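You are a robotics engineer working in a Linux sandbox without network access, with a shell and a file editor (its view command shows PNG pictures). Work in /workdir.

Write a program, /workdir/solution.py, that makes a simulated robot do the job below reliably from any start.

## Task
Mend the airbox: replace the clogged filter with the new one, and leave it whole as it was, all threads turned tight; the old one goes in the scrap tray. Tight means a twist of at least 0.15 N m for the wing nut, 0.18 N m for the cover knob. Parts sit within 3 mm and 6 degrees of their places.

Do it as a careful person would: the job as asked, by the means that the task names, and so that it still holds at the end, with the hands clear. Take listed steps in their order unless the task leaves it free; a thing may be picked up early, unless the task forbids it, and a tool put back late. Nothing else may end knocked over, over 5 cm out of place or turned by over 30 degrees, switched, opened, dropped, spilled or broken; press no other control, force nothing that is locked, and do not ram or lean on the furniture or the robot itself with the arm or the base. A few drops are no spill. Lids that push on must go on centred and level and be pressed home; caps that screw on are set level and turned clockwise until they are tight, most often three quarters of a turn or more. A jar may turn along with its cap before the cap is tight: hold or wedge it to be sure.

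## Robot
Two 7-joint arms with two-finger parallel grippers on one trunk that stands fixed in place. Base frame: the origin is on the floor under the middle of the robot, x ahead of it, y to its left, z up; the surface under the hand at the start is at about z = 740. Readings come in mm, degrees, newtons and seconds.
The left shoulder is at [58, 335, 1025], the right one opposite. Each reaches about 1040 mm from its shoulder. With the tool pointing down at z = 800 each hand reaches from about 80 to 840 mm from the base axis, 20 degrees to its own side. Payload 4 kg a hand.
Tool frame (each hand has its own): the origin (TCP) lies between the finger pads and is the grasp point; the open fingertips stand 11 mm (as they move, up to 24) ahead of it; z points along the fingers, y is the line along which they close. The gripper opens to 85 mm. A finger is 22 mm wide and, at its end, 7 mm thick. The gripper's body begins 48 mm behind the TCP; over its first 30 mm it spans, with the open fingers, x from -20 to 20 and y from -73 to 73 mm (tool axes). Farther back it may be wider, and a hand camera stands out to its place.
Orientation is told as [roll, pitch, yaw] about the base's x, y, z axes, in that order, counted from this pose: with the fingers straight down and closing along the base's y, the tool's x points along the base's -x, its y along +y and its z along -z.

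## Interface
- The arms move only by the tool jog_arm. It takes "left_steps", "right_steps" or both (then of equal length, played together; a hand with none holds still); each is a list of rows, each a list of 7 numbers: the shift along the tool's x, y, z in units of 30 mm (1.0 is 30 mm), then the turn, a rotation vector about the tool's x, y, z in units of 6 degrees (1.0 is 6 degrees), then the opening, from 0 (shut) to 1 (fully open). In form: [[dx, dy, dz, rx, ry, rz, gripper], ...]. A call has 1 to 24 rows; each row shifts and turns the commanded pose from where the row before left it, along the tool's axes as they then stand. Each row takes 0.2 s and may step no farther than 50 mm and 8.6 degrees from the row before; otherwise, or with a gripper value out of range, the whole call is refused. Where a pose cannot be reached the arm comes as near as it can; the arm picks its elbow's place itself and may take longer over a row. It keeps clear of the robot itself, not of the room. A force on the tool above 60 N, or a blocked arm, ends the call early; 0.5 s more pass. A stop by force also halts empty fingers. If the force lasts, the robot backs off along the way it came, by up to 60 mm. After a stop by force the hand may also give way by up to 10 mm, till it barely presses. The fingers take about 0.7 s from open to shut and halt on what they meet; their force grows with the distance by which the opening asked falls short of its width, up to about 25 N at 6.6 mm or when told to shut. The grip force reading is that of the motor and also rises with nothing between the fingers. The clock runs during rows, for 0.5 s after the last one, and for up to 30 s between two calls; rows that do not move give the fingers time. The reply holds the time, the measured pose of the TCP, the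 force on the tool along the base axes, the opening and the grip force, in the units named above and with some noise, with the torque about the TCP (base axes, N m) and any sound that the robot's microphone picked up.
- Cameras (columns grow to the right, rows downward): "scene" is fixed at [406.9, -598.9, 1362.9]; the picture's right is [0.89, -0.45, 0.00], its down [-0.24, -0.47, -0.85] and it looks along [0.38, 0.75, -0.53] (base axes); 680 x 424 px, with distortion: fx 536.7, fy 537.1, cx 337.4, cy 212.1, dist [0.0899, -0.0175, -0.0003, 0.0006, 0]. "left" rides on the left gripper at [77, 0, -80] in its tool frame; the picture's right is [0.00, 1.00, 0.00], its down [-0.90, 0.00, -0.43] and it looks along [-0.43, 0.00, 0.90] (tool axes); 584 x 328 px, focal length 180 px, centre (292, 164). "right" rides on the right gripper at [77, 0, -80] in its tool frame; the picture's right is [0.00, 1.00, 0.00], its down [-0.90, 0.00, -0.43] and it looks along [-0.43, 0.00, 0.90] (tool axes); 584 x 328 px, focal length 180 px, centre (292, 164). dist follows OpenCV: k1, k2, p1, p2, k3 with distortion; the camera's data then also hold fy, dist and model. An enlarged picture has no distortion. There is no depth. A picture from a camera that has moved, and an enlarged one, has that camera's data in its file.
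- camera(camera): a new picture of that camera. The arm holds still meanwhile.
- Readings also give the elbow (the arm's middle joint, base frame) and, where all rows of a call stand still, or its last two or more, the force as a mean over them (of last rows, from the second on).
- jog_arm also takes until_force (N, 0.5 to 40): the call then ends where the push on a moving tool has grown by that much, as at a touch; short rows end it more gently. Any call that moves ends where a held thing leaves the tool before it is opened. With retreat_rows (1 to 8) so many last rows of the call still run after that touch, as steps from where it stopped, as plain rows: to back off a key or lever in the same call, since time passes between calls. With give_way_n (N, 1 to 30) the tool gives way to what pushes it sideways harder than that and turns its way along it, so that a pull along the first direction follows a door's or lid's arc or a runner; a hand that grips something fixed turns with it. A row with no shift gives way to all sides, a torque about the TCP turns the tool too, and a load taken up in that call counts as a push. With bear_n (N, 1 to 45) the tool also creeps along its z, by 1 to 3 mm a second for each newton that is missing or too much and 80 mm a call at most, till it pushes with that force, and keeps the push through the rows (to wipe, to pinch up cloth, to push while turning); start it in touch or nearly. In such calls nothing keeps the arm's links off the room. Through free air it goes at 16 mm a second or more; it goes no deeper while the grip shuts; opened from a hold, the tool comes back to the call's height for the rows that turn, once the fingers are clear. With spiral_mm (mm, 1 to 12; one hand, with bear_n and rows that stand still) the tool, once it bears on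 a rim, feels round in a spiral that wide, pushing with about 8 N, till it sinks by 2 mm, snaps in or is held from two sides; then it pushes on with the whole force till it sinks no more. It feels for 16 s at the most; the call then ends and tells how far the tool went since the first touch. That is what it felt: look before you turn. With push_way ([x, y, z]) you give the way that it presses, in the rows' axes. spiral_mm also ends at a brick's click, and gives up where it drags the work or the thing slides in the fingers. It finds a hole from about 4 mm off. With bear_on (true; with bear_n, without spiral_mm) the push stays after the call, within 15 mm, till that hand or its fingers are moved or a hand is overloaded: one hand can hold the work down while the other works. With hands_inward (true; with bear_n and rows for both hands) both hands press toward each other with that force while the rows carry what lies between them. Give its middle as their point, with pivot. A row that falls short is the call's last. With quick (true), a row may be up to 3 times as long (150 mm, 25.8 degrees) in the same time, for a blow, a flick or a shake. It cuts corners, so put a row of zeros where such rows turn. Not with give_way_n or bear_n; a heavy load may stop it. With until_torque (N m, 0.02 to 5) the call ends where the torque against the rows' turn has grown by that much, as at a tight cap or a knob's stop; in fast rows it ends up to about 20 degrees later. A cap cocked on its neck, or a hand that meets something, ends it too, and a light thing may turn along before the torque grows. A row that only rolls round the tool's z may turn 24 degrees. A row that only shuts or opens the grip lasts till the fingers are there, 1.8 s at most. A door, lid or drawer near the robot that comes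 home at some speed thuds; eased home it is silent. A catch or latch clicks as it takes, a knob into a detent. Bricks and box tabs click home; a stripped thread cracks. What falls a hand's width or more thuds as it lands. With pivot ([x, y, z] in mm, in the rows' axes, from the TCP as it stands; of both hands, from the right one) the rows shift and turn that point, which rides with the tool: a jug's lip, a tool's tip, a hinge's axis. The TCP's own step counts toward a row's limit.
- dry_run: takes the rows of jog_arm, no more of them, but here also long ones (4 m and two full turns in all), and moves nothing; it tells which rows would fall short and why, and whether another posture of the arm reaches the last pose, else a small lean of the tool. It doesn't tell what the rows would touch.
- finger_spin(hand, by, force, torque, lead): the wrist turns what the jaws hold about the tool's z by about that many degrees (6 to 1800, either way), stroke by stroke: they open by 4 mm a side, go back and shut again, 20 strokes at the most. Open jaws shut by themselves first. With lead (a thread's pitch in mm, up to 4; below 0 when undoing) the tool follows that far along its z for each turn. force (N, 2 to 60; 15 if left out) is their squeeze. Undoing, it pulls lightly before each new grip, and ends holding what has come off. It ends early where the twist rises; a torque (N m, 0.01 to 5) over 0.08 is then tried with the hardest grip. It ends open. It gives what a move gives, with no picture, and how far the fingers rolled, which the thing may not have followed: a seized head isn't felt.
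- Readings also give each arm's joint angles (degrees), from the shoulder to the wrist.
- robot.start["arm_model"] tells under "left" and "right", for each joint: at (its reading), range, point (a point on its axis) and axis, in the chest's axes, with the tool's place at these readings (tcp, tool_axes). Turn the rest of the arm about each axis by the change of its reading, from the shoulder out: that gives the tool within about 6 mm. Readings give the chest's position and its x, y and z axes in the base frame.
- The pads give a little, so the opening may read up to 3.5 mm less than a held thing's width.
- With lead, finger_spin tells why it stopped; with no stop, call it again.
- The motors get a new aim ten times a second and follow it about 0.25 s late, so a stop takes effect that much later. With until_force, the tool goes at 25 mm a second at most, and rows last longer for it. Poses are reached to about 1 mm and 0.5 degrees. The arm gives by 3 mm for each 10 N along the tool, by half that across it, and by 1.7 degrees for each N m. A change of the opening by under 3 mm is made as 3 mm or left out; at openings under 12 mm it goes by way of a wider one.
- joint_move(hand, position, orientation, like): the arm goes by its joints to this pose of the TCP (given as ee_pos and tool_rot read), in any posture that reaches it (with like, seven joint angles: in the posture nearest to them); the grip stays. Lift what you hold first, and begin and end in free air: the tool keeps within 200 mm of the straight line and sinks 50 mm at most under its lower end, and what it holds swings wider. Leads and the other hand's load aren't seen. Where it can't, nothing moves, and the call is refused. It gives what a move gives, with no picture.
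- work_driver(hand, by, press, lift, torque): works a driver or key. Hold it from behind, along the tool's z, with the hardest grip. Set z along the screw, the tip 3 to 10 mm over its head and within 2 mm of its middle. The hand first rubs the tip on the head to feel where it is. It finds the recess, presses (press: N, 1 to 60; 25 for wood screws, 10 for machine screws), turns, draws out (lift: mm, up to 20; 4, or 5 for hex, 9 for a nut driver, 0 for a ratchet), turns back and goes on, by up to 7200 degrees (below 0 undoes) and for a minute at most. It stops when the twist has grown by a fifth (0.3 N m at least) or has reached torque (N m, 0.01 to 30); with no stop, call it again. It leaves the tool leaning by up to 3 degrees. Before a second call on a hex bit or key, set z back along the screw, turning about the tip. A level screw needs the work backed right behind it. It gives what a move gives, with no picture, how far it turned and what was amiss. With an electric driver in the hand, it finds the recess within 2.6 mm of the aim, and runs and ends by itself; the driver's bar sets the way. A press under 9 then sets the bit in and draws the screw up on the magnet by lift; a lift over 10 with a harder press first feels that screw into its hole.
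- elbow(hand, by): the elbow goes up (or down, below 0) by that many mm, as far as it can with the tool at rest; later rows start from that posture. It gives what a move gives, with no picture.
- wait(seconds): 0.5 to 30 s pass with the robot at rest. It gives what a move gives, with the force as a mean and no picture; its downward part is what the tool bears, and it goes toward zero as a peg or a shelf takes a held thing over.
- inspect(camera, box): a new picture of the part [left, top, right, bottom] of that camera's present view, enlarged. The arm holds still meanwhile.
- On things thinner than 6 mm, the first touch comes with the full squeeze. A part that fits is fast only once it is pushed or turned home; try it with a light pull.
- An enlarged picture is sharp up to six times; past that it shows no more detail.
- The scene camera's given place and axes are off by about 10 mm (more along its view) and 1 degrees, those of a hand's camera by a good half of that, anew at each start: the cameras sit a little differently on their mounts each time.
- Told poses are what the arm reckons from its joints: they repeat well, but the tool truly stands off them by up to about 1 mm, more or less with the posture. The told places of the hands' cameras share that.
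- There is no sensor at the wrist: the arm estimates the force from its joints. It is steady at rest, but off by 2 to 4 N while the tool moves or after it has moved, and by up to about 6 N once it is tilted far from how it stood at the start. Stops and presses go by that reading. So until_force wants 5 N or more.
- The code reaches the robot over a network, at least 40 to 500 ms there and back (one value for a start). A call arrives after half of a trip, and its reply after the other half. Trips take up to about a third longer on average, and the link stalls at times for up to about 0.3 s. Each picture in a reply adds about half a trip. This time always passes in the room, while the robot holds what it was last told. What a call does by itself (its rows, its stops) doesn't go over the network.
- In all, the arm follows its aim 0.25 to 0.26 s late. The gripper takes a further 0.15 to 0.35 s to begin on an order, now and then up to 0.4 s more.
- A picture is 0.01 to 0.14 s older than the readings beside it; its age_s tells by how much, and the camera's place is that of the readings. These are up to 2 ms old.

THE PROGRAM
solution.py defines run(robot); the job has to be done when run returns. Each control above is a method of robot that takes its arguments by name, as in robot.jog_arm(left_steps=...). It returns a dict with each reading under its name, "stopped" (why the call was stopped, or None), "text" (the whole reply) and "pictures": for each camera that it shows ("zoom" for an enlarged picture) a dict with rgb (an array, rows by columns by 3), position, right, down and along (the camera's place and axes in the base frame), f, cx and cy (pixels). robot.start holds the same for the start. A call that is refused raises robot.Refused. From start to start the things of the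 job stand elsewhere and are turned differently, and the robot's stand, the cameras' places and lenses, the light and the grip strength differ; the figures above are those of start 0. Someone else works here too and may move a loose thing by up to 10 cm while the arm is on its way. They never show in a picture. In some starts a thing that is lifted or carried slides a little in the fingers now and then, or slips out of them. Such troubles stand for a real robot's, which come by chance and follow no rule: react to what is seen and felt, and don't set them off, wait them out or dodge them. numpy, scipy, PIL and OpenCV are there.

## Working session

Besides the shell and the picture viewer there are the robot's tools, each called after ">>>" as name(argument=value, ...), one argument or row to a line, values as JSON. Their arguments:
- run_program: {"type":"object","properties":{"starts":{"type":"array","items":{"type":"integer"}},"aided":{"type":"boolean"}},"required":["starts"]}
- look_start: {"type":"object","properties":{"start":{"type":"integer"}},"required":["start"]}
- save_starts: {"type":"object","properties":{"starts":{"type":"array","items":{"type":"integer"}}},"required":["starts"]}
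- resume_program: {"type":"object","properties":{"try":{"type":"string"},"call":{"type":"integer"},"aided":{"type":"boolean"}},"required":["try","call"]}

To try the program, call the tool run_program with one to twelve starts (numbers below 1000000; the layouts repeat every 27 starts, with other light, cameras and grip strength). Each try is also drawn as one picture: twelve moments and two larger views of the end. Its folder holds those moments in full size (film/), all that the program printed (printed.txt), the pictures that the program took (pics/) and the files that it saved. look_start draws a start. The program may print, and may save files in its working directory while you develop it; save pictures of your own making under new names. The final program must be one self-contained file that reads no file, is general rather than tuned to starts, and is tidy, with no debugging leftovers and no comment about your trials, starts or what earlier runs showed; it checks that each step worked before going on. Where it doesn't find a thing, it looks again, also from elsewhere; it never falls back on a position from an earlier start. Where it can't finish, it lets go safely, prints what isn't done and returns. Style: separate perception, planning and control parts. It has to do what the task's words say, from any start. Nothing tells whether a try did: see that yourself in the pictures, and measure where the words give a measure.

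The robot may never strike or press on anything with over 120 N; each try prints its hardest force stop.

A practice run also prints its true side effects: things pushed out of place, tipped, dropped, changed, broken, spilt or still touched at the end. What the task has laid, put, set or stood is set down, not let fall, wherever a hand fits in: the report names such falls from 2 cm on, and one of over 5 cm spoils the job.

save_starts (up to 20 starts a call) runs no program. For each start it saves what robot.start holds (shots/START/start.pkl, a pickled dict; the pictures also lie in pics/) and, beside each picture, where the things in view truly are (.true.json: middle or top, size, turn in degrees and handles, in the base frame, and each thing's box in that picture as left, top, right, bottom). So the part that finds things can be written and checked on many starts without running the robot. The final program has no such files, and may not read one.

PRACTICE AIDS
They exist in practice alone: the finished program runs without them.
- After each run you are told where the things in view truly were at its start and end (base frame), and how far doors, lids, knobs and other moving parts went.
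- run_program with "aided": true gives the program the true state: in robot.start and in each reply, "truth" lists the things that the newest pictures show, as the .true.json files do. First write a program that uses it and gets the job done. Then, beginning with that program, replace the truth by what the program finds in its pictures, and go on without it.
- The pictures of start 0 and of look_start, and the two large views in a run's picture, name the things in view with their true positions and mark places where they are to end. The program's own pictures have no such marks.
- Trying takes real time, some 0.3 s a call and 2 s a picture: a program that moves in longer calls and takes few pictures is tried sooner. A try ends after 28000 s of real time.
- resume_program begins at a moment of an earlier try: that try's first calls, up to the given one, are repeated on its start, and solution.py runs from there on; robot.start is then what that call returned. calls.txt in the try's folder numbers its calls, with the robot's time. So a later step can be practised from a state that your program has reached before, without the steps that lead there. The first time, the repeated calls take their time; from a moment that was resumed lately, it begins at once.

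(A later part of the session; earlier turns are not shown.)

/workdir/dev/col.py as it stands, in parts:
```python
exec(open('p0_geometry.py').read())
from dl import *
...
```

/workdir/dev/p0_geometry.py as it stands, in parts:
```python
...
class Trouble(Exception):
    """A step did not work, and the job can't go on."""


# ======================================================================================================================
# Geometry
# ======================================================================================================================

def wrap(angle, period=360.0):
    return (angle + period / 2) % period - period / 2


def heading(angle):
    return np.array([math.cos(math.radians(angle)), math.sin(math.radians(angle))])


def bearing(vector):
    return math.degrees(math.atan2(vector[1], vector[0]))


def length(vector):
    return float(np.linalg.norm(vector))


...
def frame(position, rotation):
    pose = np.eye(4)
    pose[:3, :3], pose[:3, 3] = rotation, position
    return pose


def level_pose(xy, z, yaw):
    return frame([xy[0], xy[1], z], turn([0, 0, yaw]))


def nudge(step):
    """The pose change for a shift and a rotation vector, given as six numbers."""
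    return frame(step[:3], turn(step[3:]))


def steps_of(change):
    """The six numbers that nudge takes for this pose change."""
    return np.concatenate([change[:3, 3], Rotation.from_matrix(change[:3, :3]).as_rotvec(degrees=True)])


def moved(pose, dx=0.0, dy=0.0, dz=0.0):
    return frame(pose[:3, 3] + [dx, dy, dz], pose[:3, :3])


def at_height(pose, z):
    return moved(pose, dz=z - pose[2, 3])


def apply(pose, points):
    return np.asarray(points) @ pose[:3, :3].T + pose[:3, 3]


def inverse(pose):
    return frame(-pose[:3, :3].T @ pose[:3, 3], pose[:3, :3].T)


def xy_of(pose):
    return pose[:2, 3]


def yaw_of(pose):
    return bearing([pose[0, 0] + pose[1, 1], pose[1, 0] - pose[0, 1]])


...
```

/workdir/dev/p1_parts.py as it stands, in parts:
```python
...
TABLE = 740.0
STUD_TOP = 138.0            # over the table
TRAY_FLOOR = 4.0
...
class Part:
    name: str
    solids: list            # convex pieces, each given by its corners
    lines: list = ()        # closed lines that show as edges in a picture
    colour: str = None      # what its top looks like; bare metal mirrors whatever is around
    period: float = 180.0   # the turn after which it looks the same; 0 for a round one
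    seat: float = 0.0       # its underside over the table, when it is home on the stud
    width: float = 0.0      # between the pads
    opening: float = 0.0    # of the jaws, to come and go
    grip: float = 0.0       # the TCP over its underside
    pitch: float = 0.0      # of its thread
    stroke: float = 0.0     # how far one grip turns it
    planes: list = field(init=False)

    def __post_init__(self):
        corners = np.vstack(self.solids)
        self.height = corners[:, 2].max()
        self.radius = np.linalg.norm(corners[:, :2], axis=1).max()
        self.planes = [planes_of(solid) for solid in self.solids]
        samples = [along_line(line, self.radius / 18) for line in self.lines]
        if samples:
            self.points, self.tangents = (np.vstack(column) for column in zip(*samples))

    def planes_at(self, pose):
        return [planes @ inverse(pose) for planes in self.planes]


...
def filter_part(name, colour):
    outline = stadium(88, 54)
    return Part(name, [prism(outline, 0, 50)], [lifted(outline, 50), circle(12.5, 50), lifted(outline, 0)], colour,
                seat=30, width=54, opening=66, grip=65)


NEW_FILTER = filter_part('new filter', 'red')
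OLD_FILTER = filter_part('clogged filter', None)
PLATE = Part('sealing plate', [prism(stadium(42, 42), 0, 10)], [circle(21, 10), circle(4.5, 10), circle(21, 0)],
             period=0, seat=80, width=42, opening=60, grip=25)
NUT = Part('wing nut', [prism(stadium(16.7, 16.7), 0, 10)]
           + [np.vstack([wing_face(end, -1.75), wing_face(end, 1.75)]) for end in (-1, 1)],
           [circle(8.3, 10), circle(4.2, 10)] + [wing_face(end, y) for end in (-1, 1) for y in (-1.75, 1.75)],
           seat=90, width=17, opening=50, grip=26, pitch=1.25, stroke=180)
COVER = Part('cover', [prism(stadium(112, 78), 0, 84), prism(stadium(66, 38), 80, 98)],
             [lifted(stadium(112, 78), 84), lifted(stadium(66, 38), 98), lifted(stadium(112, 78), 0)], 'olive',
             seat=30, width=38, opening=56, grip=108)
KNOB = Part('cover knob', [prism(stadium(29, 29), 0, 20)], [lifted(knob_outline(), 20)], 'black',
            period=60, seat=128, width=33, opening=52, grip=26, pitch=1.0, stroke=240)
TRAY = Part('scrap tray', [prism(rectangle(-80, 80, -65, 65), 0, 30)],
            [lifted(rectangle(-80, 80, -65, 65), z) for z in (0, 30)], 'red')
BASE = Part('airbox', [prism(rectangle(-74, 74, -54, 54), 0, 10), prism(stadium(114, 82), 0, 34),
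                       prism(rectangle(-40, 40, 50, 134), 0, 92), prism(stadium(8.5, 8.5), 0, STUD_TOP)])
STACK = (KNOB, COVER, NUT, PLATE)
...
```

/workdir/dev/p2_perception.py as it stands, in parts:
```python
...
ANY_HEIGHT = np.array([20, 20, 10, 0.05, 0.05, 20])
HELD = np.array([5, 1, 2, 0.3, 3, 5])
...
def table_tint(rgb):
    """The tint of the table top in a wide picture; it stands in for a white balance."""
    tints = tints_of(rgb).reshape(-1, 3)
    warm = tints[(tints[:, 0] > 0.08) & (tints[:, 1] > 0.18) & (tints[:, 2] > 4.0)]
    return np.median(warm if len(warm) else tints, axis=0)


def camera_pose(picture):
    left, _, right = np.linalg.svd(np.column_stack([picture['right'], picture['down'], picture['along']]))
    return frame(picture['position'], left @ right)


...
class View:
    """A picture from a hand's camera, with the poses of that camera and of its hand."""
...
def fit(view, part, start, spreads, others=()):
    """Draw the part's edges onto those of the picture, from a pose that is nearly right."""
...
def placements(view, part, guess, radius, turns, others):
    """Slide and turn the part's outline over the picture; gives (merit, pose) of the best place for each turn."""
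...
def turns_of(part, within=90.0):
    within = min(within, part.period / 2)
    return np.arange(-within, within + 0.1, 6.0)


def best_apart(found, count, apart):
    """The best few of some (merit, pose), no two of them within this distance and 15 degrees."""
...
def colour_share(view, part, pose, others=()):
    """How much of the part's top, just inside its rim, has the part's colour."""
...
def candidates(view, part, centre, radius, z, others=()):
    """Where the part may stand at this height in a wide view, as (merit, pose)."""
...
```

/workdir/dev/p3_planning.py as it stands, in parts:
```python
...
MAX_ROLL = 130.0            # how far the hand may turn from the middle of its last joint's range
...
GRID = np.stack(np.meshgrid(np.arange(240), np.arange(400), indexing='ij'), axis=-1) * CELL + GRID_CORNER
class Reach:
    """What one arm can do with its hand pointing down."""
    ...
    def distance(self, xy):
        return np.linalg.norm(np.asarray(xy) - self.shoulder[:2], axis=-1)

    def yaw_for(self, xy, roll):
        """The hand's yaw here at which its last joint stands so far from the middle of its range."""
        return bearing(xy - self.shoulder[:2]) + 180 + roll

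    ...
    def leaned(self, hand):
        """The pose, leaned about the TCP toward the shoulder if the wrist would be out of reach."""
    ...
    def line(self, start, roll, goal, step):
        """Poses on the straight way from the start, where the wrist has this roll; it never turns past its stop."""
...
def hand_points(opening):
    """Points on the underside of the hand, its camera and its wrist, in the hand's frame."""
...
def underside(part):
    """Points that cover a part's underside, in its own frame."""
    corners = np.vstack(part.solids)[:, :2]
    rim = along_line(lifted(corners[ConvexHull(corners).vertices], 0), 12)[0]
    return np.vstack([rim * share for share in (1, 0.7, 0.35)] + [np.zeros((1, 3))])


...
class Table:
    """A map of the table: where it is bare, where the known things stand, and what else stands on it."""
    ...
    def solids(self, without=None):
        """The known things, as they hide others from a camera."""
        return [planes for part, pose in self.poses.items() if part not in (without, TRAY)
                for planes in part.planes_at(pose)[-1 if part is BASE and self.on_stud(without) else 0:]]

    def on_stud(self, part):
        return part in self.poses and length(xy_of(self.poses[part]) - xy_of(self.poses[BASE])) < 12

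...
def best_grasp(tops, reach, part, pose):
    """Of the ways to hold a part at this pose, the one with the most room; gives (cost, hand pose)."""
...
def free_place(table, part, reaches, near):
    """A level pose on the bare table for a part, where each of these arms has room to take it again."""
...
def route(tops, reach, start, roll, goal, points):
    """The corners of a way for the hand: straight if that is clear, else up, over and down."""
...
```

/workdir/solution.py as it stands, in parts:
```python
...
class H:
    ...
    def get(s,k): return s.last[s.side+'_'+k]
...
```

```bash
cd /workdir/dev; python3 - <<'EOF'
s=open('p0_geometry.py').read()
s=s.replace('''    """A step did not work, and the job can't go on."""
''','''    """A step did not work, and the job can't go on."""


class Mishap(Trouble):
    """A part was missed or has slipped; it has to be looked for and taken again."""
''')
open('p0_geometry.py','w').write(s)
s=open('p1_parts.py').read()
s=s.replace("    pitch: float = 0.0 ","    ledges: tuple = ()      # heights of its underside at which it can catch on its way down the stud\n    pitch: float = 0.0 ")
s=s.replace("opening=66, grip=65)","opening=66, grip=65, ledges=(34,))")
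s=s.replace("opening=60, grip=25)","opening=60, grip=25, ledges=(STUD_TOP, 101))")
s=s.replace("grip=26, pitch=1.25","grip=26, ledges=(STUD_TOP, 101), pitch=1.25")
s=s.replace("opening=56, grip=108)","opening=56, grip=108, ledges=(54, 34))")
s=s.replace("grip=26, pitch=1.0","grip=26, ledges=(STUD_TOP,), pitch=1.0")
open('p1_parts.py','w').write(s)
EOF
cat > p4_control.py <<'EOF'
# ======================================================================================================================
# Control
# ======================================================================================================================

FULL_OPENING = 85.0
TO_TOOL = np.array([-1 / 30, 1 / 30, -1 / 30, -1 / 6, 1 / 6, -1 / 6])   # from steps in the hand's frame to a row


class Arm:
    """One arm with its gripper and its camera."""

    def __init__(self, robot, side, readings):
        self.robot, self.side, self.readings = robot, side, readings
        self.sign = 1 if side == 'left' else -1
        self.reach = Reach(np.array(readings['chest position']) + [58, 335 * self.sign, 0])
        self.opening = FULL_OPENING
        self.load = None                # the part that it holds
        self.held = np.eye(4)           # that part's pose in the hand's frame
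        picture = robot.camera(camera=side)['pictures'][side]
        self.mount = inverse(self.pose) @ camera_pose(picture)
        self.camera_error = np.eye(4)
        self.tint = table_tint(np.asarray(picture['rgb']))
        self.focal, self.size = picture['f'], np.array(np.shape(picture['rgb'])[1::-1])

    def reading(self, name):
        return self.readings[f'{self.side}_{name}']

    @property
    def pose(self):
        return frame(self.reading('ee_pos'),
                     Rotation.from_euler('xyz', self.reading('tool_rot'), degrees=True).as_matrix())

    @property
    def load_pose(self):
        return self.pose @ self.held

    @property
    def roll(self):
        """How far the hand is turned from the middle of its range; the last joint tells which way round."""
        joint = -self.sign * self.reading('joint angles')[6]
        return joint + wrap(self.reach.roll(self.pose) - joint)

    @property
    def width(self):
        return self.reading('gripper_width')

    def wide_view(self):
        return self.view_of(self.robot.camera(camera=self.side)['pictures'][self.side])

    def close_view(self, point, radius):
        """An enlarged picture of what lies within this radius of a point."""
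        local = apply(inverse(self.pose @ self.mount @ self.camera_error), point)
        depth = max(local[2], 30.0)
        half = np.clip(self.focal * radius / depth / self.size[1], 1 / 12, 1 / 2) * self.size
        middle = np.clip(self.size / 2 + self.focal * local[:2] / depth, half, self.size - half)
        box = [int(round(edge)) for edge in (*(middle - half), *(middle + half))]
        return self.view_of(self.robot.inspect(camera=self.side, box=box)['pictures']['zoom'])

    def view_of(self, picture):
        return View(picture, self.mount, self.camera_error, self.tint, self.width)

    def send(self, steps, rest=0, **options):
        """Play steps, given in the hand's frame, and some rows of rest. Tells whether a touch ended them."""
        rows = [[*map(float, step * TO_TOOL), self.opening / FULL_OPENING] for step in [*steps, *np.zeros((rest, 6))]]
        for first in range(0, len(rows), 24):
            reply = self.robot.jog_arm(**{f'{self.side}_steps': rows[first:first + 24]}, **options)
            self.readings.update(reply)
            if self.load and self.opening == 0 and self.width < self.load.width - 6:
                raise Mishap(f'the {self.load.name} left the fingers')
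            if reply['stopped']:
                return True
        return False

    def play(self, poses, **options):
        poses = [self.pose, *poses]
        return self.send([steps_of(inverse(a) @ b) for a, b in zip(poses, poses[1:])], **options)

    def move(self, goal, step=35.0, **options):
        return self.play(self.reach.line(self.pose, self.roll, goal, step), **options)

    def shift(self, dz, step=20.0, **options):
        return self.move(moved(self.pose, dz=dz), step, **options)

    def settle(self, goal, point=(0, 0, 0), within=0.25):
        """Trim the hand's position until this point of it is where it would be at the goal."""
        for _ in range(5):
            miss = apply(self.reach.leaned(goal), point) - apply(self.pose, point)
            if length(miss[:2]) < within and abs(miss[2]) < 2 * within:
                break
            self.move(moved(self.pose, *(0.6 * miss)), rest=1)
        if length(miss) > 5:
            raise Trouble(f'the {self.side} arm cannot get to where it is needed')

    def spin(self, angle, rate=20.0, then_up=0.0, **options):
        """Turn the hand about its own axis, anticlockwise from above, by so many degrees a row."""
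        count = max(1, math.ceil(abs(angle) / rate))
        steps = [np.array([0, 0, 0, 0, 0, angle / count])] * count
        if then_up:
            steps += [np.zeros(6), np.array([0, 0, then_up, 0, 0, 0])]
        return self.send(steps, **options)

    def open(self, opening):
        self.load = None
        if abs(opening - self.opening) > 1:
            self.opening = opening
            self.send([], rest=2)

    def shut_on(self, part):
        self.opening = 0.0
        self.send([], rest=2)
        if not -4.5 < self.width - part.width < 2.0:
            raise Mishap(f'the fingers missed the {part.name}')
        self.load, self.held = part, nudge([0, 0, -part.grip, 0, 0, 0])


EOF
cat > p5_job.py <<'EOF'
# ======================================================================================================================
# The job
# ======================================================================================================================

TIGHT = 0.35                # N m: enough over what is asked to cover the error of the torque's reading
TRIES = 4


class Job:
    def __init__(self, robot):
        readings = dict(robot.start)
        self.arms = [Arm(robot, side, readings) for side in ('left', 'right')]
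        self.main = self.helper = None
        self.table = Table()
        self.poses = self.table.poses
        self.homes = {}                 # each part's pose on the stud
        self.threads = {}               # for each thread, the degrees for which it still held
        self.to_do = ['find the airbox, the new filter and the tray',
                      *(f'take off the {part.name}' for part in STACK),
                      'put the clogged filter in the tray',
                      *(f'fit the {part.name}' for part in (NEW_FILTER, *reversed(STACK)))]

    def run(self):
        self.survey()
        self.done()
        for part in STACK:
            self.retry(self.set_aside, part)
            self.done()
        self.retry(self.scrap, OLD_FILTER)
        self.done()
        for part in (NEW_FILTER, *reversed(STACK)):
            self.retry(self.mount, part)
            self.done()
        self.park(self.main)

    def done(self):
        print('done:', self.to_do.pop(0))

    def retry(self, step, part):
        for tries_left in reversed(range(TRIES)):
            try:
                return step(part)
            except Mishap as mishap:
                if not tries_left:
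                    raise
                print(f'{mishap}; looking for it again')
                self.back_off(part)

    def back_off(self, part):
        """Open the hand that lost or missed a part, and note where that happened."""
        for arm in self.arms:
            if arm.opening == 0:
                if arm.load:
                    self.poses[part] = level_pose(xy_of(arm.pose), TABLE, yaw_of(arm.load_pose))
                    if self.table.on_stud(part):
                        self.poses[part] = self.homes[part]
                arm.open(part.opening)
                arm.shift(20)

    def give_up(self):
        """Put down what is held, and take the hands away."""
        for arm in self.arms:
            if arm.load:
                if length(xy_of(arm.load_pose) - self.stud) > 12:
                    self.put_down(arm, free_place(self.table, arm.load, [arm.reach], xy_of(arm.pose)))
                else:
                    arm.shift(TABLE + arm.load.seat - arm.load_pose[2, 3], 2, until_force=6)
            arm.open(max(arm.opening, min(arm.width + 12, FULL_OPENING)))
            arm.move(at_height(arm.pose, max(arm.pose[2, 3], TABLE + 200)))

    # ---- Getting about -----------------------------------------------------------------------------------------------

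    @property
    def stud(self):
        return xy_of(self.poses[BASE])

    def travel(self, arm, goal):
        points = hand_points(arm.width)
        if arm.load:
            points = np.vstack([points, apply(arm.held, underside(arm.load))])
        tops = self.table.tops()
        if arm.load or length(xy_of(goal) - xy_of(arm.pose)) > 30:
            tops = np.maximum(tops, TABLE + 40)
        for corner in route(tops, arm.reach, arm.pose, arm.roll, goal, points):
            if arm.move(corner, 30.0 if arm.load else 40.0):
                raise Trouble(f'the {arm.side} hand ran into something')

    def park(self, arm):
        spot = np.array([350.0, 400.0 * arm.sign])
        if length(xy_of(arm.pose) - spot) > 10:
            arm.move(at_height(arm.pose, max(arm.pose[2, 3], TABLE + 200)))
            roll = np.clip(arm.roll, -MAX_ROLL, MAX_ROLL)
            self.travel(arm, level_pose(spot, TABLE + 290, arm.reach.yaw_for(spot, roll)))

    def make_room_for(self, arm):
        for other in self.arms:
            if other is not arm:
                self.park(other)

    def hand_over(self, arm, xy, z, roll):
        self.travel(arm, level_pose(xy, z, arm.reach.yaw_for(xy, roll)))

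    # ---- Looking -----------------------------------------------------------------------------------------------------

    def look(self, arm, part, guess, radius, within=90.0):
        """The part near the guess, as the hand sees it from where it is; or None."""
        view = arm.close_view(apply(guess, [0, 0, 0.8 * part.height]), 1.1 * part.radius + radius)
        spreads = ANY_HEIGHT
        sighting = locate(view, part, guess, radius, spreads, self.table.solids(without=part), within)
        return sighting if sighting and abs(sighting.pose[2, 3] - guess[2, 3]) < 20 else None

    def scan(self, arm, view, part, centre, radius, z=TABLE):
        """Take a close look at the likeliest places in a wide view."""
        found = candidates(view, part, centre, radius, z, self.table.solids(without=part))
        for merit, guess in best_apart(found, 4, 25.0):
            sighting = merit > 0.15 and self.look(arm, part, guess, 10)
            if sighting:
                return sighting
        return None

    def lookouts(self):
        """Takes the hands, one after the other, to places high over the table."""
        yield from self.arms
        for arm in self.arms:
            xy = 550 * heading(bearing(xy_of(arm.pose)))
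            self.hand_over(arm, xy, TABLE + 310, -20 * arm.sign)
            yield arm
        for arm in self.arms:
            self.make_room_for(arm)
            for angle, roll in ((5, 60), (25, -60), (45, 0)):
                self.hand_over(arm, 530 * heading(angle * arm.sign), TABLE + 310, roll * arm.sign)
                yield arm

    def survey(self):
        wanted = {COVER: TABLE + COVER.seat, NEW_FILTER: TABLE, TRAY: TABLE}
        views = []
        for arm in self.lookouts():
            views.append(arm.wide_view())
            for part, z in list(wanted.items()):
                sighting = self.scan(arm, views[-1], part, xy_of(arm.pose), 600, z)
                if sighting:
                    self.poses[part] = level_pose(xy_of(sighting.pose), wanted.pop(part), yaw_of(sighting.pose))
            if not wanted and len(views) > 1:
                break
        if wanted:
            raise Trouble('not found: ' + ', '.join(part.name for part in wanted))
        self.note_airbox(xy_of(self.poses[COVER]), yaw_of(self.poses[COVER]))
        self.main, self.helper = sorted(self.arms, key=lambda arm: arm.reach.distance(self.stud) - 5 * arm.sign)
        self.park(self.helper)
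        views += self.measure_airbox()
        self.table.survey(views)

    def note_airbox(self, stud, yaw):
        """The carburettor, along the base's y, lies on the side away from the robot."""
        yaw = bearing(stud) - 90 + wrap(yaw - bearing(stud) + 90, 180)
        self.poses[BASE] = level_pose(stud, TABLE, yaw)
        for part in (NEW_FILTER, OLD_FILTER, *STACK):
            self.homes[part] = level_pose(stud, TABLE + part.seat, yaw)
        self.poses.update({part: self.homes[part] for part in (COVER, KNOB)})

    def measure_airbox(self):
        """Look at the airbox from all round: that gives the stud's place and the error of the hand's camera."""
        arm, views, sightings = self.main, [], []
        for roll, z in ((-110, 205), (-40, 190), (35, 205), (110, 185), (0, 215), (-75, 200)):
            self.hand_over(arm, self.stud, TABLE + z, roll * arm.sign)
            arm.send([], rest=1)
            views.append(arm.wide_view())
            view = arm.close_view(apply(self.poses[COVER], [0, 0, 90]), 66)
            cover = locate(view, COVER, self.poses[COVER], 25, ANY_HEIGHT, KNOB.planes_at(self.poses[KNOB]), 12)
            knob = cover and locate(view, KNOB, moved(cover.pose, dz=COVER.height), 4, ANY_HEIGHT)
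            if knob:
                sightings += [cover, knob]
                self.note_airbox(xy_of(knob.pose), yaw_of(cover.pose))
            if len(sightings) >= 8:
                arm.camera_error, poses, miss = calibrate(sightings)
                if miss < 1.0:
                    self.note_airbox(xy_of(poses[KNOB]), yaw_of(poses[COVER]))
                    self.poses.update(poses)
                    for view in views:
                        view.camera = view.told @ arm.camera_error
                    return views
        raise Trouble('the airbox could not be measured')

    def find_on_stud(self, arm, part):
        """The part's pose on the stud, seen from above it."""
        guess = self.poses.get(part, self.homes[part])
        first = arm.roll if length(xy_of(arm.pose) - self.stud) < 5 else 0
        across = wrap(yaw_of(guess) + 60 - arm.reach.yaw_for(self.stud, 0), 180)
        for roll in (across if part is NUT else np.clip(first, -MAX_ROLL, MAX_ROLL), 50, -50, 110):
            self.hand_over(arm, self.stud, max(guess[2, 3] + part.grip + 35, TABLE + STUD_TOP + 35), roll)
            self.poses[part] = guess
            sighting = self.look(arm, part, guess, 6)
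            if sighting:
                self.poses[part] = level_pose(xy_of(sighting.pose), sighting.pose[2, 3], yaw_of(sighting.pose))
                return self.poses[part]
        raise Trouble(f'the {part.name} is not to be seen on the stud')

    def find_on_table(self, arm, part):
        """Hover over the part and find its pose; it may have been moved since it was last seen."""
        for _ in range(3):
            guess = self.poses[part]
            self.travel(arm, self.hover_over(arm, part, guess))
            sighting = self.look(arm, part, guess, 14) or self.search(arm, part, xy_of(guess))
            self.poses[part] = level_pose(xy_of(sighting.pose), guess[2, 3], yaw_of(sighting.pose))
            if length(xy_of(sighting.pose) - xy_of(sighting.view.hand)) < 20:
                break
        return self.poses[part]

    def hover_over(self, arm, part, pose):
        if part is TRAY:
            return moved(self.hover_over(arm, OLD_FILTER, pose), dz=60)
        hand = best_grasp(self.table.tops(without=part), arm.reach, part, pose)[1]
        return at_height(hand, max(hand[2, 3] + 45, TABLE + 90))

    def search(self, arm, part, centre):
        """Look for a part all round the place where it was, from several sides."""
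        print(f'the {part.name} is not where it was; looking around')
        for roll, z, radius in ((None, 0, 130), (0, 170, 130), (100, 170, 150), (-100, 170, 150), (40, 250, 300)):
            if roll is not None:
                self.hand_over(arm, centre, TABLE + z + part.height / 2, roll)
            sighting = self.scan(arm, arm.wide_view(), part, centre, radius)
            if sighting:
                return sighting
        raise Trouble(f'the {part.name} is lost')

    def check_hold(self, arm):
        """See how the part lies in the fingers."""
        part = arm.load
        view = arm.close_view(apply(arm.load_pose, [0, 0, 0.8 * part.height]), 1.1 * part.radius + 8)
        sighting = locate(view, part, view.hand @ arm.held, 8, HELD, within=12)
        if sighting:
            arm.held = inverse(view.hand) @ sighting.pose
        return sighting is not None

    # ---- Taking and putting ------------------------------------------------------------------------------------------

    def grasp(self, arm, part, hand):
        """Come down on a part from above with the jaws open, and shut them."""
        arm.open(part.opening)
        self.travel(arm, at_height(hand, max(arm.pose[2, 3], hand[2, 3] + 25)))
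        arm.move(moved(hand, dz=part.height - part.grip + 28 + (0 if part is COVER else 0)))
        if arm.move(hand, 5, until_force=12):
            arm.opening = 0.0
            raise Mishap(f'the fingers came down on the {part.name}')
        arm.settle(hand, within=0.4)
        arm.shut_on(part)
        seen = inverse(arm.pose) @ self.poses.pop(part)
        arm.held = level_pose([seen[0, 3], 0], seen[2, 3], yaw_of(seen) - wrap(yaw_of(seen), part.period or 360))

    def pick_up(self, arm, part):
        self.make_room_for(arm)
        arm.open(part.opening if arm is self.main else FULL_OPENING)
        pose = self.find_on_table(arm, part)
        self.grasp(arm, part, best_grasp(self.table.tops(without=part), arm.reach, part, pose)[1])
        arm.shift(25, 8)
        self.check_hold(arm)

    def put_down(self, arm, place):
        """Carry the held part to a place on the table or in the tray, lower it till it touches, and let go."""
        part = arm.load
        hand = best_grasp(self.table.tops(), arm.reach, part, place)[1]
        goal = hand @ nudge([0, 0, -part.grip, 0, 0, -yaw_of(arm.held)]) @ nudge([0, 0, 0, 0, 0, 2 * yaw_of(arm.held)])
        goal = goal @ inverse(arm.held)
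        self.travel(arm, moved(goal, dz=50))
        arm.move(moved(goal, dz=12), 5, until_force=8)
        for _ in range(3):
            touched = arm.shift(place[2, 3] - 5 - arm.load_pose[2, 3], 1.2, until_force=6)
            if touched and arm.load_pose[2, 3] < place[2, 3] + 8:
                break
        else:
            raise Trouble(f'the {part.name} does not come to rest where it should')
        self.poses[part] = level_pose(xy_of(arm.load_pose), place[2, 3], yaw_of(arm.load_pose))
        arm.open(part.opening)
        arm.move(at_height(arm.pose, max(arm.pose[2, 3] + 45, TABLE + 90)))

    def take_off(self, part):
        """Take a part off the stud, unscrewing it if it is threaded, and hold it over the stud."""
        arm = self.main
        self.make_room_for(arm)
        arm.open(part.opening)
        pose = self.find_on_stud(arm, part)
        if part.pitch:
            self.unscrew(arm, part)
        else:
            self.grasp(arm, part, best_grasp(np.zeros(GRID.shape[:2]), arm.reach, part, pose)[1])
        clear = moved(arm.pose, dz=TABLE + STUD_TOP + 10 - arm.load_pose[2, 3])
        if arm.move(clear, 5, until_force=15):
            raise Trouble(f'the {part.name} does not come off the stud')
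        self.check_hold(arm)

    def set_aside(self, part):
        if part in self.poses and not self.table.on_stud(part):
            self.find_on_table(self.main, part)
            return
        self.take_off(part)
        near = self.stud + [0, 60 * self.main.sign]
        self.put_down(self.main, free_place(self.table, part, [self.main.reach], near))

    def scrap(self, part):
        carrier = min(self.arms, key=lambda arm: max(arm.reach.distance(xy_of(self.poses[TRAY])), 690)
                      + (arm is self.helper))
        if carrier is self.main:
            self.find_on_table(carrier, TRAY)
        if part not in self.poses or self.table.on_stud(part):
            self.take_off(part)
            if carrier is self.helper:
                self.put_down(self.main, free_place(self.table, part, [self.main.reach, carrier.reach], self.stud))
                self.make_room_for(carrier)
                self.find_on_table(carrier, TRAY)
        if not carrier.load:
            self.pick_up(carrier, part)
        self.put_down(carrier, moved(self.poses[TRAY], dz=TRAY_FLOOR))

    def bring_near(self, part):
        """Put a part that the main hand could not take upright at a place where it can."""
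        xy = xy_of(self.poses[part])
        if self.main.reach.distance(xy) > 690:
            arm = min(self.arms, key=lambda arm: arm.reach.distance(xy))
            self.pick_up(arm, part)
            self.put_down(arm, free_place(self.table, part, [arm.reach, self.main.reach], self.stud))

    def mount(self, part):
        arm = self.main
        if not self.table.on_stud(part):
            self.bring_near(part)
            self.pick_up(arm, part)
            self.lower_onto_stud(arm, part)
            if part.pitch:
                self.start_thread(arm, part)
            self.poses[part] = level_pose(self.stud, arm.load_pose[2, 3], yaw_of(arm.load_pose))
            arm.open(part.opening)
        if part.pitch:
            self.screw_down(arm, part)
        arm.move(at_height(arm.pose, max(arm.pose[2, 3] + 30, TABLE + STUD_TOP + 35)))
        off = inverse(self.homes[part]) @ self.find_on_stud(arm, part)
        if length(off[:2, 3]) > 2.5 or abs(off[2, 3]) > 2.2:
            raise Trouble(f'the {part.name} is not home')

    def lower_onto_stud(self, arm, part):
        home = self.homes[part]
        turns = [0] if part is COVER else np.arange(0, 360, 15 if part.pitch else part.period or 15)
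        hands = [home @ nudge([0, 0, 0, 0, 0, angle]) for angle in [*turns, 180]]
        wanted = part.stroke / 2
        home = min(hands, key=lambda pose: abs(arm.reach.roll(pose @ inverse(arm.held)) - wanted))

        def hand_at(height):
            return at_height(home, TABLE + height) @ inverse(arm.held)

        self.travel(arm, hand_at(STUD_TOP + 10))
        self.check_hold(arm)
        arm.move(hand_at(STUD_TOP + 10))
        rest = part.seat + part.pitch * (self.threads.get(part, 0) + part.stroke / 2) / 360
        for ledge in part.ledges:
            if not arm.move(hand_at(ledge + 4), 4, until_force=8):
                arm.settle(hand_at(ledge + 4), arm.held[:3, 3], 0.2)
            stopped = arm.shift(TABLE + ledge - 5 - arm.load_pose[2, 3], 1, until_force=7)
            if stopped and arm.load_pose[2, 3] > TABLE + max(ledge - 2.5, rest + 1.5):
                arm.send([], rest=2, bear_n=8, spiral_mm=3)
        if arm.load_pose[2, 3] > TABLE + rest + 7:
            arm.shift(TABLE + rest + 4 - arm.load_pose[2, 3], 4, until_force=8)
        if arm.load_pose[2, 3] > TABLE + rest + 0.7:
            arm.shift(TABLE + rest - 4 - arm.load_pose[2, 3], 1, until_force=7)
        if arm.load_pose[2, 3] > TABLE + rest + 2:
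            raise Trouble(f'the {part.name} does not go down the stud')

    # ---- Threads -----------------------------------------------------------------------------------------------------

    def hand_on_stud(self, arm, part, roll):
        """The hold on a threaded part at which the wrist's roll is nearest to this."""
        pose = self.poses[part]
        off = wrap(arm.reach.yaw_for(self.stud, roll) - yaw_of(pose), part.period)
        options = [roll - off + step for step in (0, part.period, -part.period)]
        roll = next(option for option in options if abs(option) <= MAX_ROLL)
        return level_pose(self.stud, pose[2, 3] + part.grip, arm.reach.yaw_for(self.stud, roll))

    def stroke(self, arm, part, angle, **options):
        """Turn the held part; tells whether the twist stopped that, and how far the hand went."""
        before = arm.roll
        stopped = arm.spin(angle, **options)
        return stopped, arm.roll - before

    def regrip(self, arm, part, roll, turned):
        """Let go of a part on its thread, turn the wrist back and take it again."""
        z = self.poses[part][2, 3] + part.pitch * turned / 360
        self.poses[part] = level_pose(self.stud, z, yaw_of(arm.pose))
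        hand = self.hand_on_stud(arm, part, roll)
        arm.open(part.opening)
        arm.spin(arm.reach.roll(hand) - arm.roll)
        arm.settle(hand, within=0.4)
        arm.shut_on(part)

    def unscrew(self, arm, part):
        pose = self.poses[part]
        self.grasp(arm, part, self.hand_on_stud(arm, part, -part.stroke / 2))
        self.poses[part] = pose
        total = 0
        while total < 15 * 360:
            z = arm.pose[2, 3]
            _, turned = self.stroke(arm, part, part.stroke / 2 - arm.roll, rate=20 if total else 6, then_up=3.5, rest=2)
            if arm.pose[2, 3] - z > 2.6:
                self.threads[part] = total
                del self.poses[part]
                return
            total += turned
            self.regrip(arm, part, -part.stroke / 2, turned)
        raise Trouble(f'the {part.name} does not come off its thread')

    def start_thread(self, arm, part):
        """Turn the part about the stud under a light push until it no longer lifts off."""
        for _ in range(6):
            start, axis = arm.pose, level_pose(self.stud, 0, 0)
            angles = np.arange(8, arm.roll + part.stroke / 2, 8)
            arm.play([moved(axis @ nudge([0, 0, 0, 0, 0, -a]) @ inverse(axis) @ start, dz=-1.5 - part.pitch * a / 360)
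                      for a in angles])
            z = arm.pose[2, 3]
            arm.shift(4, 2, rest=2)
            if arm.pose[2, 3] - z < 1.5:
                return
            arm.spin(part.stroke / 2 - arm.roll)
            arm.shift(-8, 1, until_force=7)
        raise Trouble(f'the {part.name} does not take its thread')

    def screw_down(self, arm, part):
        total, turned = part.stroke, 0
        while total < 15 * 360:
            self.regrip(arm, part, part.stroke / 2, turned)
            rate = 20 if total + 1.5 * part.stroke < self.threads[part] else 4
            stopped, turned = self.stroke(arm, part, -part.stroke / 2 - arm.roll, rate=rate, until_torque=0.25)
            total -= turned
            if stopped:
                break
        else:
            raise Trouble(f'the {part.name} does not come tight')
        for _ in range(3):
            arm.send([], rest=3)
            if arm.reading('moment')[2] > TIGHT:
                break
            arm.spin(-15, rate=1.5, until_torque=0.2)
        self.poses[part] = level_pose(self.stud, TABLE + part.seat, yaw_of(arm.pose))
        arm.open(part.opening)


def run(robot):
    job = Job(robot)
    try:
        job.run()
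    except (Trouble, robot.Refused) as trouble:
        print(f'stopping: {trouble}')
        try:
            job.give_up()
        except (Trouble, robot.Refused) as further:
            print(f'while letting go: {further}')
        print('not done: ' + '; '.join(job.to_do))
EOF
cat > dbg.py <<'EOF'


# ---------------- development logging (not part of the final program) ----------------
import time as _time, traceback as _tb
from PIL import Image as _Image
_run, _locate, _calibrate = run, locate, calibrate
_state = {'n': 0, 'k': 0, 'truth': {}}
np.set_printoptions(suppress=True, linewidth=200)
def _show(p): return np.r_[p[:3, 3], Rotation.from_matrix(p[:3, :3]).as_euler('xyz', degrees=True)].round(2).tolist()
def _caller():
    return '>'.join(f.name for f in _tb.extract_stack()[:-2] if f.name not in ('run', '_run', '<module>', 'send', 'play', 'retry', 'call') and 'solution' in f.filename)[-60:]
class _Proxy:
    def __init__(s, r): s.r = r; s.start = r.start; s.Refused = r.Refused
    def __getattr__(s, name):
        def call(**k):
            rep = getattr(s.r, name)(**k); _state['n'] += 1
            for t in rep.get('truth', []) or []:
                if 'centre' in t: _state['truth'][t['name']] = t
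            if name == 'jog_arm':
                side = 'left' if 'left_steps' in k else 'right'; rows = np.array(k[side + '_steps']); g = lambda n: rep[side + '_' + n]
                extra = [l for l in rep['text'].split('\n') if l and not l.startswith(('left_', 'right_', 'chest', 't:', 'truth'))]
                extra = [l for l in extra if l != rep['stopped']]
                print('#%d t%.0f %s %s n%d d%s r%.0f g%.0f %s -> %s %s F%s Mz%.2f w%.1f j7 %.0f %s %s' % (_state['n'], rep['t'], side[0], _caller(), len(rows), (rows[:, :3].sum(0) * [-30, 30, -30]).round(1).tolist(), -6 * rows[:, 5].sum(), rows[-1, 6] * 85,
                    {a: b for a, b in k.items() if 'steps' not in a} or '', g('ee_pos'), g('tool_rot'), g('force'), g('moment')[2], g('gripper_width'), g('joint angles')[6], ('STOP ' + rep['stopped']) if rep['stopped'] else '', extra or ''))
            return rep
        return call
def locate(view, part, guess, radius, spreads, others=(), within=90.0):
    starts = best_apart(placements(view, part, guess, radius, turns_of(part, within), others), 3, 3.0)
    allf = sorted([fit(view, part, p, spreads, others) for _, p in starts], key=lambda s: -s.share)
    s = _locate(view, part, guess, radius, spreads, others, within); b = s or (allf[0] if allf else None)
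    name = {'cover': 'airbox cover'}.get(part.name, part.name); t = _state['truth'].get(name)
    print('   LOC #%d %s %s %s shares %s col %s pose %s%s%s' % (_state['n'], _caller(), part.name, 'ok' if s else 'NONE', [round(a.share, 2) for a in allf], b and round(colour_share(view, part, b.pose, others), 2), b and _show(b.pose),
          ' inhand %s' % _show(inverse(view.hand) @ b.pose) if b and spreads is HELD else '', ' TRUE %s %s %s %s' % (t['centre'][:2], t['foot_top_z'][0], t['yaw'], t['tilt']) if t else ''))
    _state['k'] += 1
    with open('loc%03d.pkl' % _state['n'] if part is not KNOB else 'loc%03dk.pkl' % _state['n'], 'wb') as f:
        import pickle; pickle.dump(dict(n=_state['n'], part=part.name, guess=guess, radius=radius, spreads=spreads, others=list(others), within=within, told=view.told, camera=view.camera, hand=view.hand, table=view.table, fingers=view.fingers, focal=view.focal, centre=view.centre, pose=b and b.pose, ok=bool(s), truth=t, jpg=cv2.imencode('.png', view.rgb)[1]), f)
    return s
def calibrate(sightings):
    e, p, m = _calibrate(sightings); print('   CAL', _show(e), {k.name: _show(v) for k, v in p.items()}, round(m, 2)); return e, p, m
def run(robot):
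    t = _time.time()
    try: _run(_Proxy(robot))
    except Exception: print(_tb.format_exc())
    print('real seconds', round(_time.time() - t))
EOF
cat > build.sh <<'EOF'
#!/bin/bash
# build.sh [extra files]: the program, with development logging and extras appended if any are named
cd /workdir/dev
cat p0_geometry.py p1_parts.py p2_perception.py p3_planning.py p4_control.py p5_job.py "$@" > ../solution.py
python3 -m pyflakes ../solution.py 2>/dev/null; python3 -c "import ast;ast.parse(open('/workdir/solution.py').read())"; wc -l ../solution.py
EOF
chmod +x build.sh; ./build.sh dbg.py; python3 -c "
import pickle; d=pickle.load(open('/workdir/shots/0/start.pkl','rb')); print([k for k in d])"
```

```text
1303 ../solution.py
['stopped', 'text', 't', 'left_ee_pos', 'left_tool_rot', 'left_force', 'left_moment', 'left_gripper_width', 'left_finger_force', 'left_joint angles', 'left_elbow', 'right_ee_pos', 'right_tool_rot', 'right_force', 'right_moment', 'right_gripper_width', 'right_finger_force', 'right_joint angles', 'right_elbow', 'chest position', 'chest axes', 'pictures', 'arm_model']
```

>>> run_program(
  starts=[0],
  aided=true,
)

```text
start 0: the program ran to its end; ended at 823 s after 467 calls; force stops 0; side effects: none; picture: runs/015_start0/film.png
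truly, at the start (base frame, mm): new filter middle [681.0, -111.0, 765.0], turned -61.0 degrees; airbox cover middle [600.0, 50.0, 819.0], turned -90.0 degrees; cover knob middle [600.0, 50.0, 878.0], turned -90.0 degrees; scrap tray top [710.0, 248.0, 744.0], turned -75.0 degrees; scrap tray middle [710.0, 248.0, 755.0], turned -75.0 degrees
truly, at the end (base frame, mm): new filter middle [600.0, 49.0, 795.0], turned -90.0 degrees; sealing plate middle [601.0, 50.0, 825.0], turned -92.0 degrees; airbox cover middle [451.0, 171.0, 789.0], turned -23.0 degrees; wing nut middle [600.0, 50.0, 843.0], turned -19.0 degrees; cover knob middle [573.0, 198.0, 750.0], turned 165.0 degrees; clogged filter middle [709.0, 249.0, 769.0], turned -76.0 degrees; scrap tray top [710.0, 248.0, 744.0], turned -75.0 degrees; scrap tray middle [710.0, 248.0, 755.0], turned -75.0 degrees; leaflet middle [936.0, 4.0, 873.0], turned -95.0 degrees
 g0 {'until_torque': 0.2} -> [599.3, 49.6, 860.5] [-0.8, 1.4, 171.4] F[-1.7, 0.3, -0.9] Mz0.15 w16.8 j7 -10 STOP stopped in row 3 (left hand): the torque grew by the amount asked; the commanded pose is now the measured one ["left joints allow a turn about the tool's z of: [220.0, -190.0]"]
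#458 t809 l mount>screw_down n3 d[-0.0, 0.0, -0.0] r-0 g0  -> [599.3, 49.6, 860.5] [-0.8, 1.4, 171.4] F[-1.6, 0.4, -0.9] Mz0.15 w16.8 j7 -10  ["left joints allow a turn about the tool's z of: [220.0, -190.0]"]
#459 t811 l mount>screw_down>spin n10 d[-0.0, 0.0, -0.0] r-15 g0 {'until_torque': 0.2} -> [599.3, 49.6, 860.4] [-1.1, 1.1, 156.6] F[-0.4, 0.8, -1.3] Mz0.04 w16.8 j7 3  ["left joints allow a turn about the tool's z of: [200.0, -200.0]"]
#460 t813 l mount>screw_down>open n2 d[-0.0, 0.0, -0.0] r-0 g50  -> [599.3, 49.6, 860.4] [-1.1, 1.1, 156.6] F[-0.4, 0.6, -1.3] Mz0.02 w49.6 j7 3  ["left joints allow a turn about the tool's z of: [200.0, -200.0]"]
#461 t815 l mount>move n2 d[-1.0, -1.0, 52.6] r-0 g50  -> [599.5, 49.4, 912.4] [-1.1, 1.1, 156.6] F[-1.0, -0.8, -0.6] Mz0.13 w49.6 j7 2  ["left joints allow a turn about the tool's z of: [200.0, -200.0]"]
#462 t818 l mount>find_on_stud>hand_over>travel>move n8 d[-0.5, -0.3, 0.6] r60 g50  -> [600.0, 49.5, 914.2] [0.0, 0.2, -143.6] F[-1.3, -0.4, -1.5] Mz0.00 w49.6 j7 -52  ["left joints allow a turn about the tool's z of: [260.0, -140.0]"]
   LOC #463 mount>find_on_stud>look wing nut ok shares [0.9, 0.29, 0.26] col 1.0 pose [600.5, 50.14, 834.43, 0.0, 0.0, 161.04] TRUE [600.0, 50.0] 834.0 -19.0 0
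stopping: the wing nut is not home
#464 t820 l give_up>open n2 d[-0.0, 0.0, -0.0] r-0 g62  -> [600.1, 49.8, 914.4] [0.0, 0.2, -143.6] F[-1.3, -0.4, -1.6] Mz-0.01 w61.6 j7 -52  ["left joints allow a turn about the tool's z of: [260.0, -140.0]"]
#465 t821 l give_up>move n1 d[-0.1, 0.0, 25.6] r-0 g62  -> [599.8, 49.2, 939.2] [0.0, 0.2, -143.6] F[-0.8, -1.1, -2.3] Mz-0.06 w61.6 j7 -52  ["left joints allow a turn about the tool's z of: [250.0, -140.0]"]
#466 t822 r give_up>open n2 d[-0.0, 0.0, -0.0] r-0 g78  -> [350.6, -399.6, 1030.7] [0.0, -0.1, 168.6] F[0.4, 0.2, -0.8] Mz0.01 w78.4 j7 2  ["right joints allow a turn about the tool's z of: [170.0, -170.0]"]
#467 t823 r give_up>move n1 d[-0.0, 0.0, -0.0] r-0 g78  -> [350.6, -399.6, 1030.7] [0.0, -0.1, 168.6] F[0.4, 0.1, -0.7] Mz0.00 w78.4 j7 2  ["right joints allow a turn about the tool's z of: [170.0, -170.0]"]
not done: fit the wing nut; fit the cover; fit the cover knob
real seconds 708
```

```bash
cd /workdir; sed -i "s/extra = \[l for l in extra if l != rep\['stopped'\]\]/extra = [l for l in extra if l != rep['stopped'] and 'joints allow' not in l]/" dev/dbg.py; cat > dev/pr.sh <<'EOF'
#!/bin/bash
# pr.sh RUN : condensed log
sed -E "s/\[\"(left|right) joints allow[^\"]*\"\]//; s/-0\.0/0/g; s/0\.0([],])/0\1/g; s/, /,/g; s/stopped in (row [0-9]+) \([a-z ]+\): /\1 /; s/; the commanded pose is now the measured one//; s/'until_//; s/>move / /; s/ by the amount asked//" /workdir/runs/$1*/printed.txt
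EOF
dev/pr.sh 015 | sed -n 1,135p | cut -c1-230
```

```text
bash: dev/pr.sh: Permission denied
```

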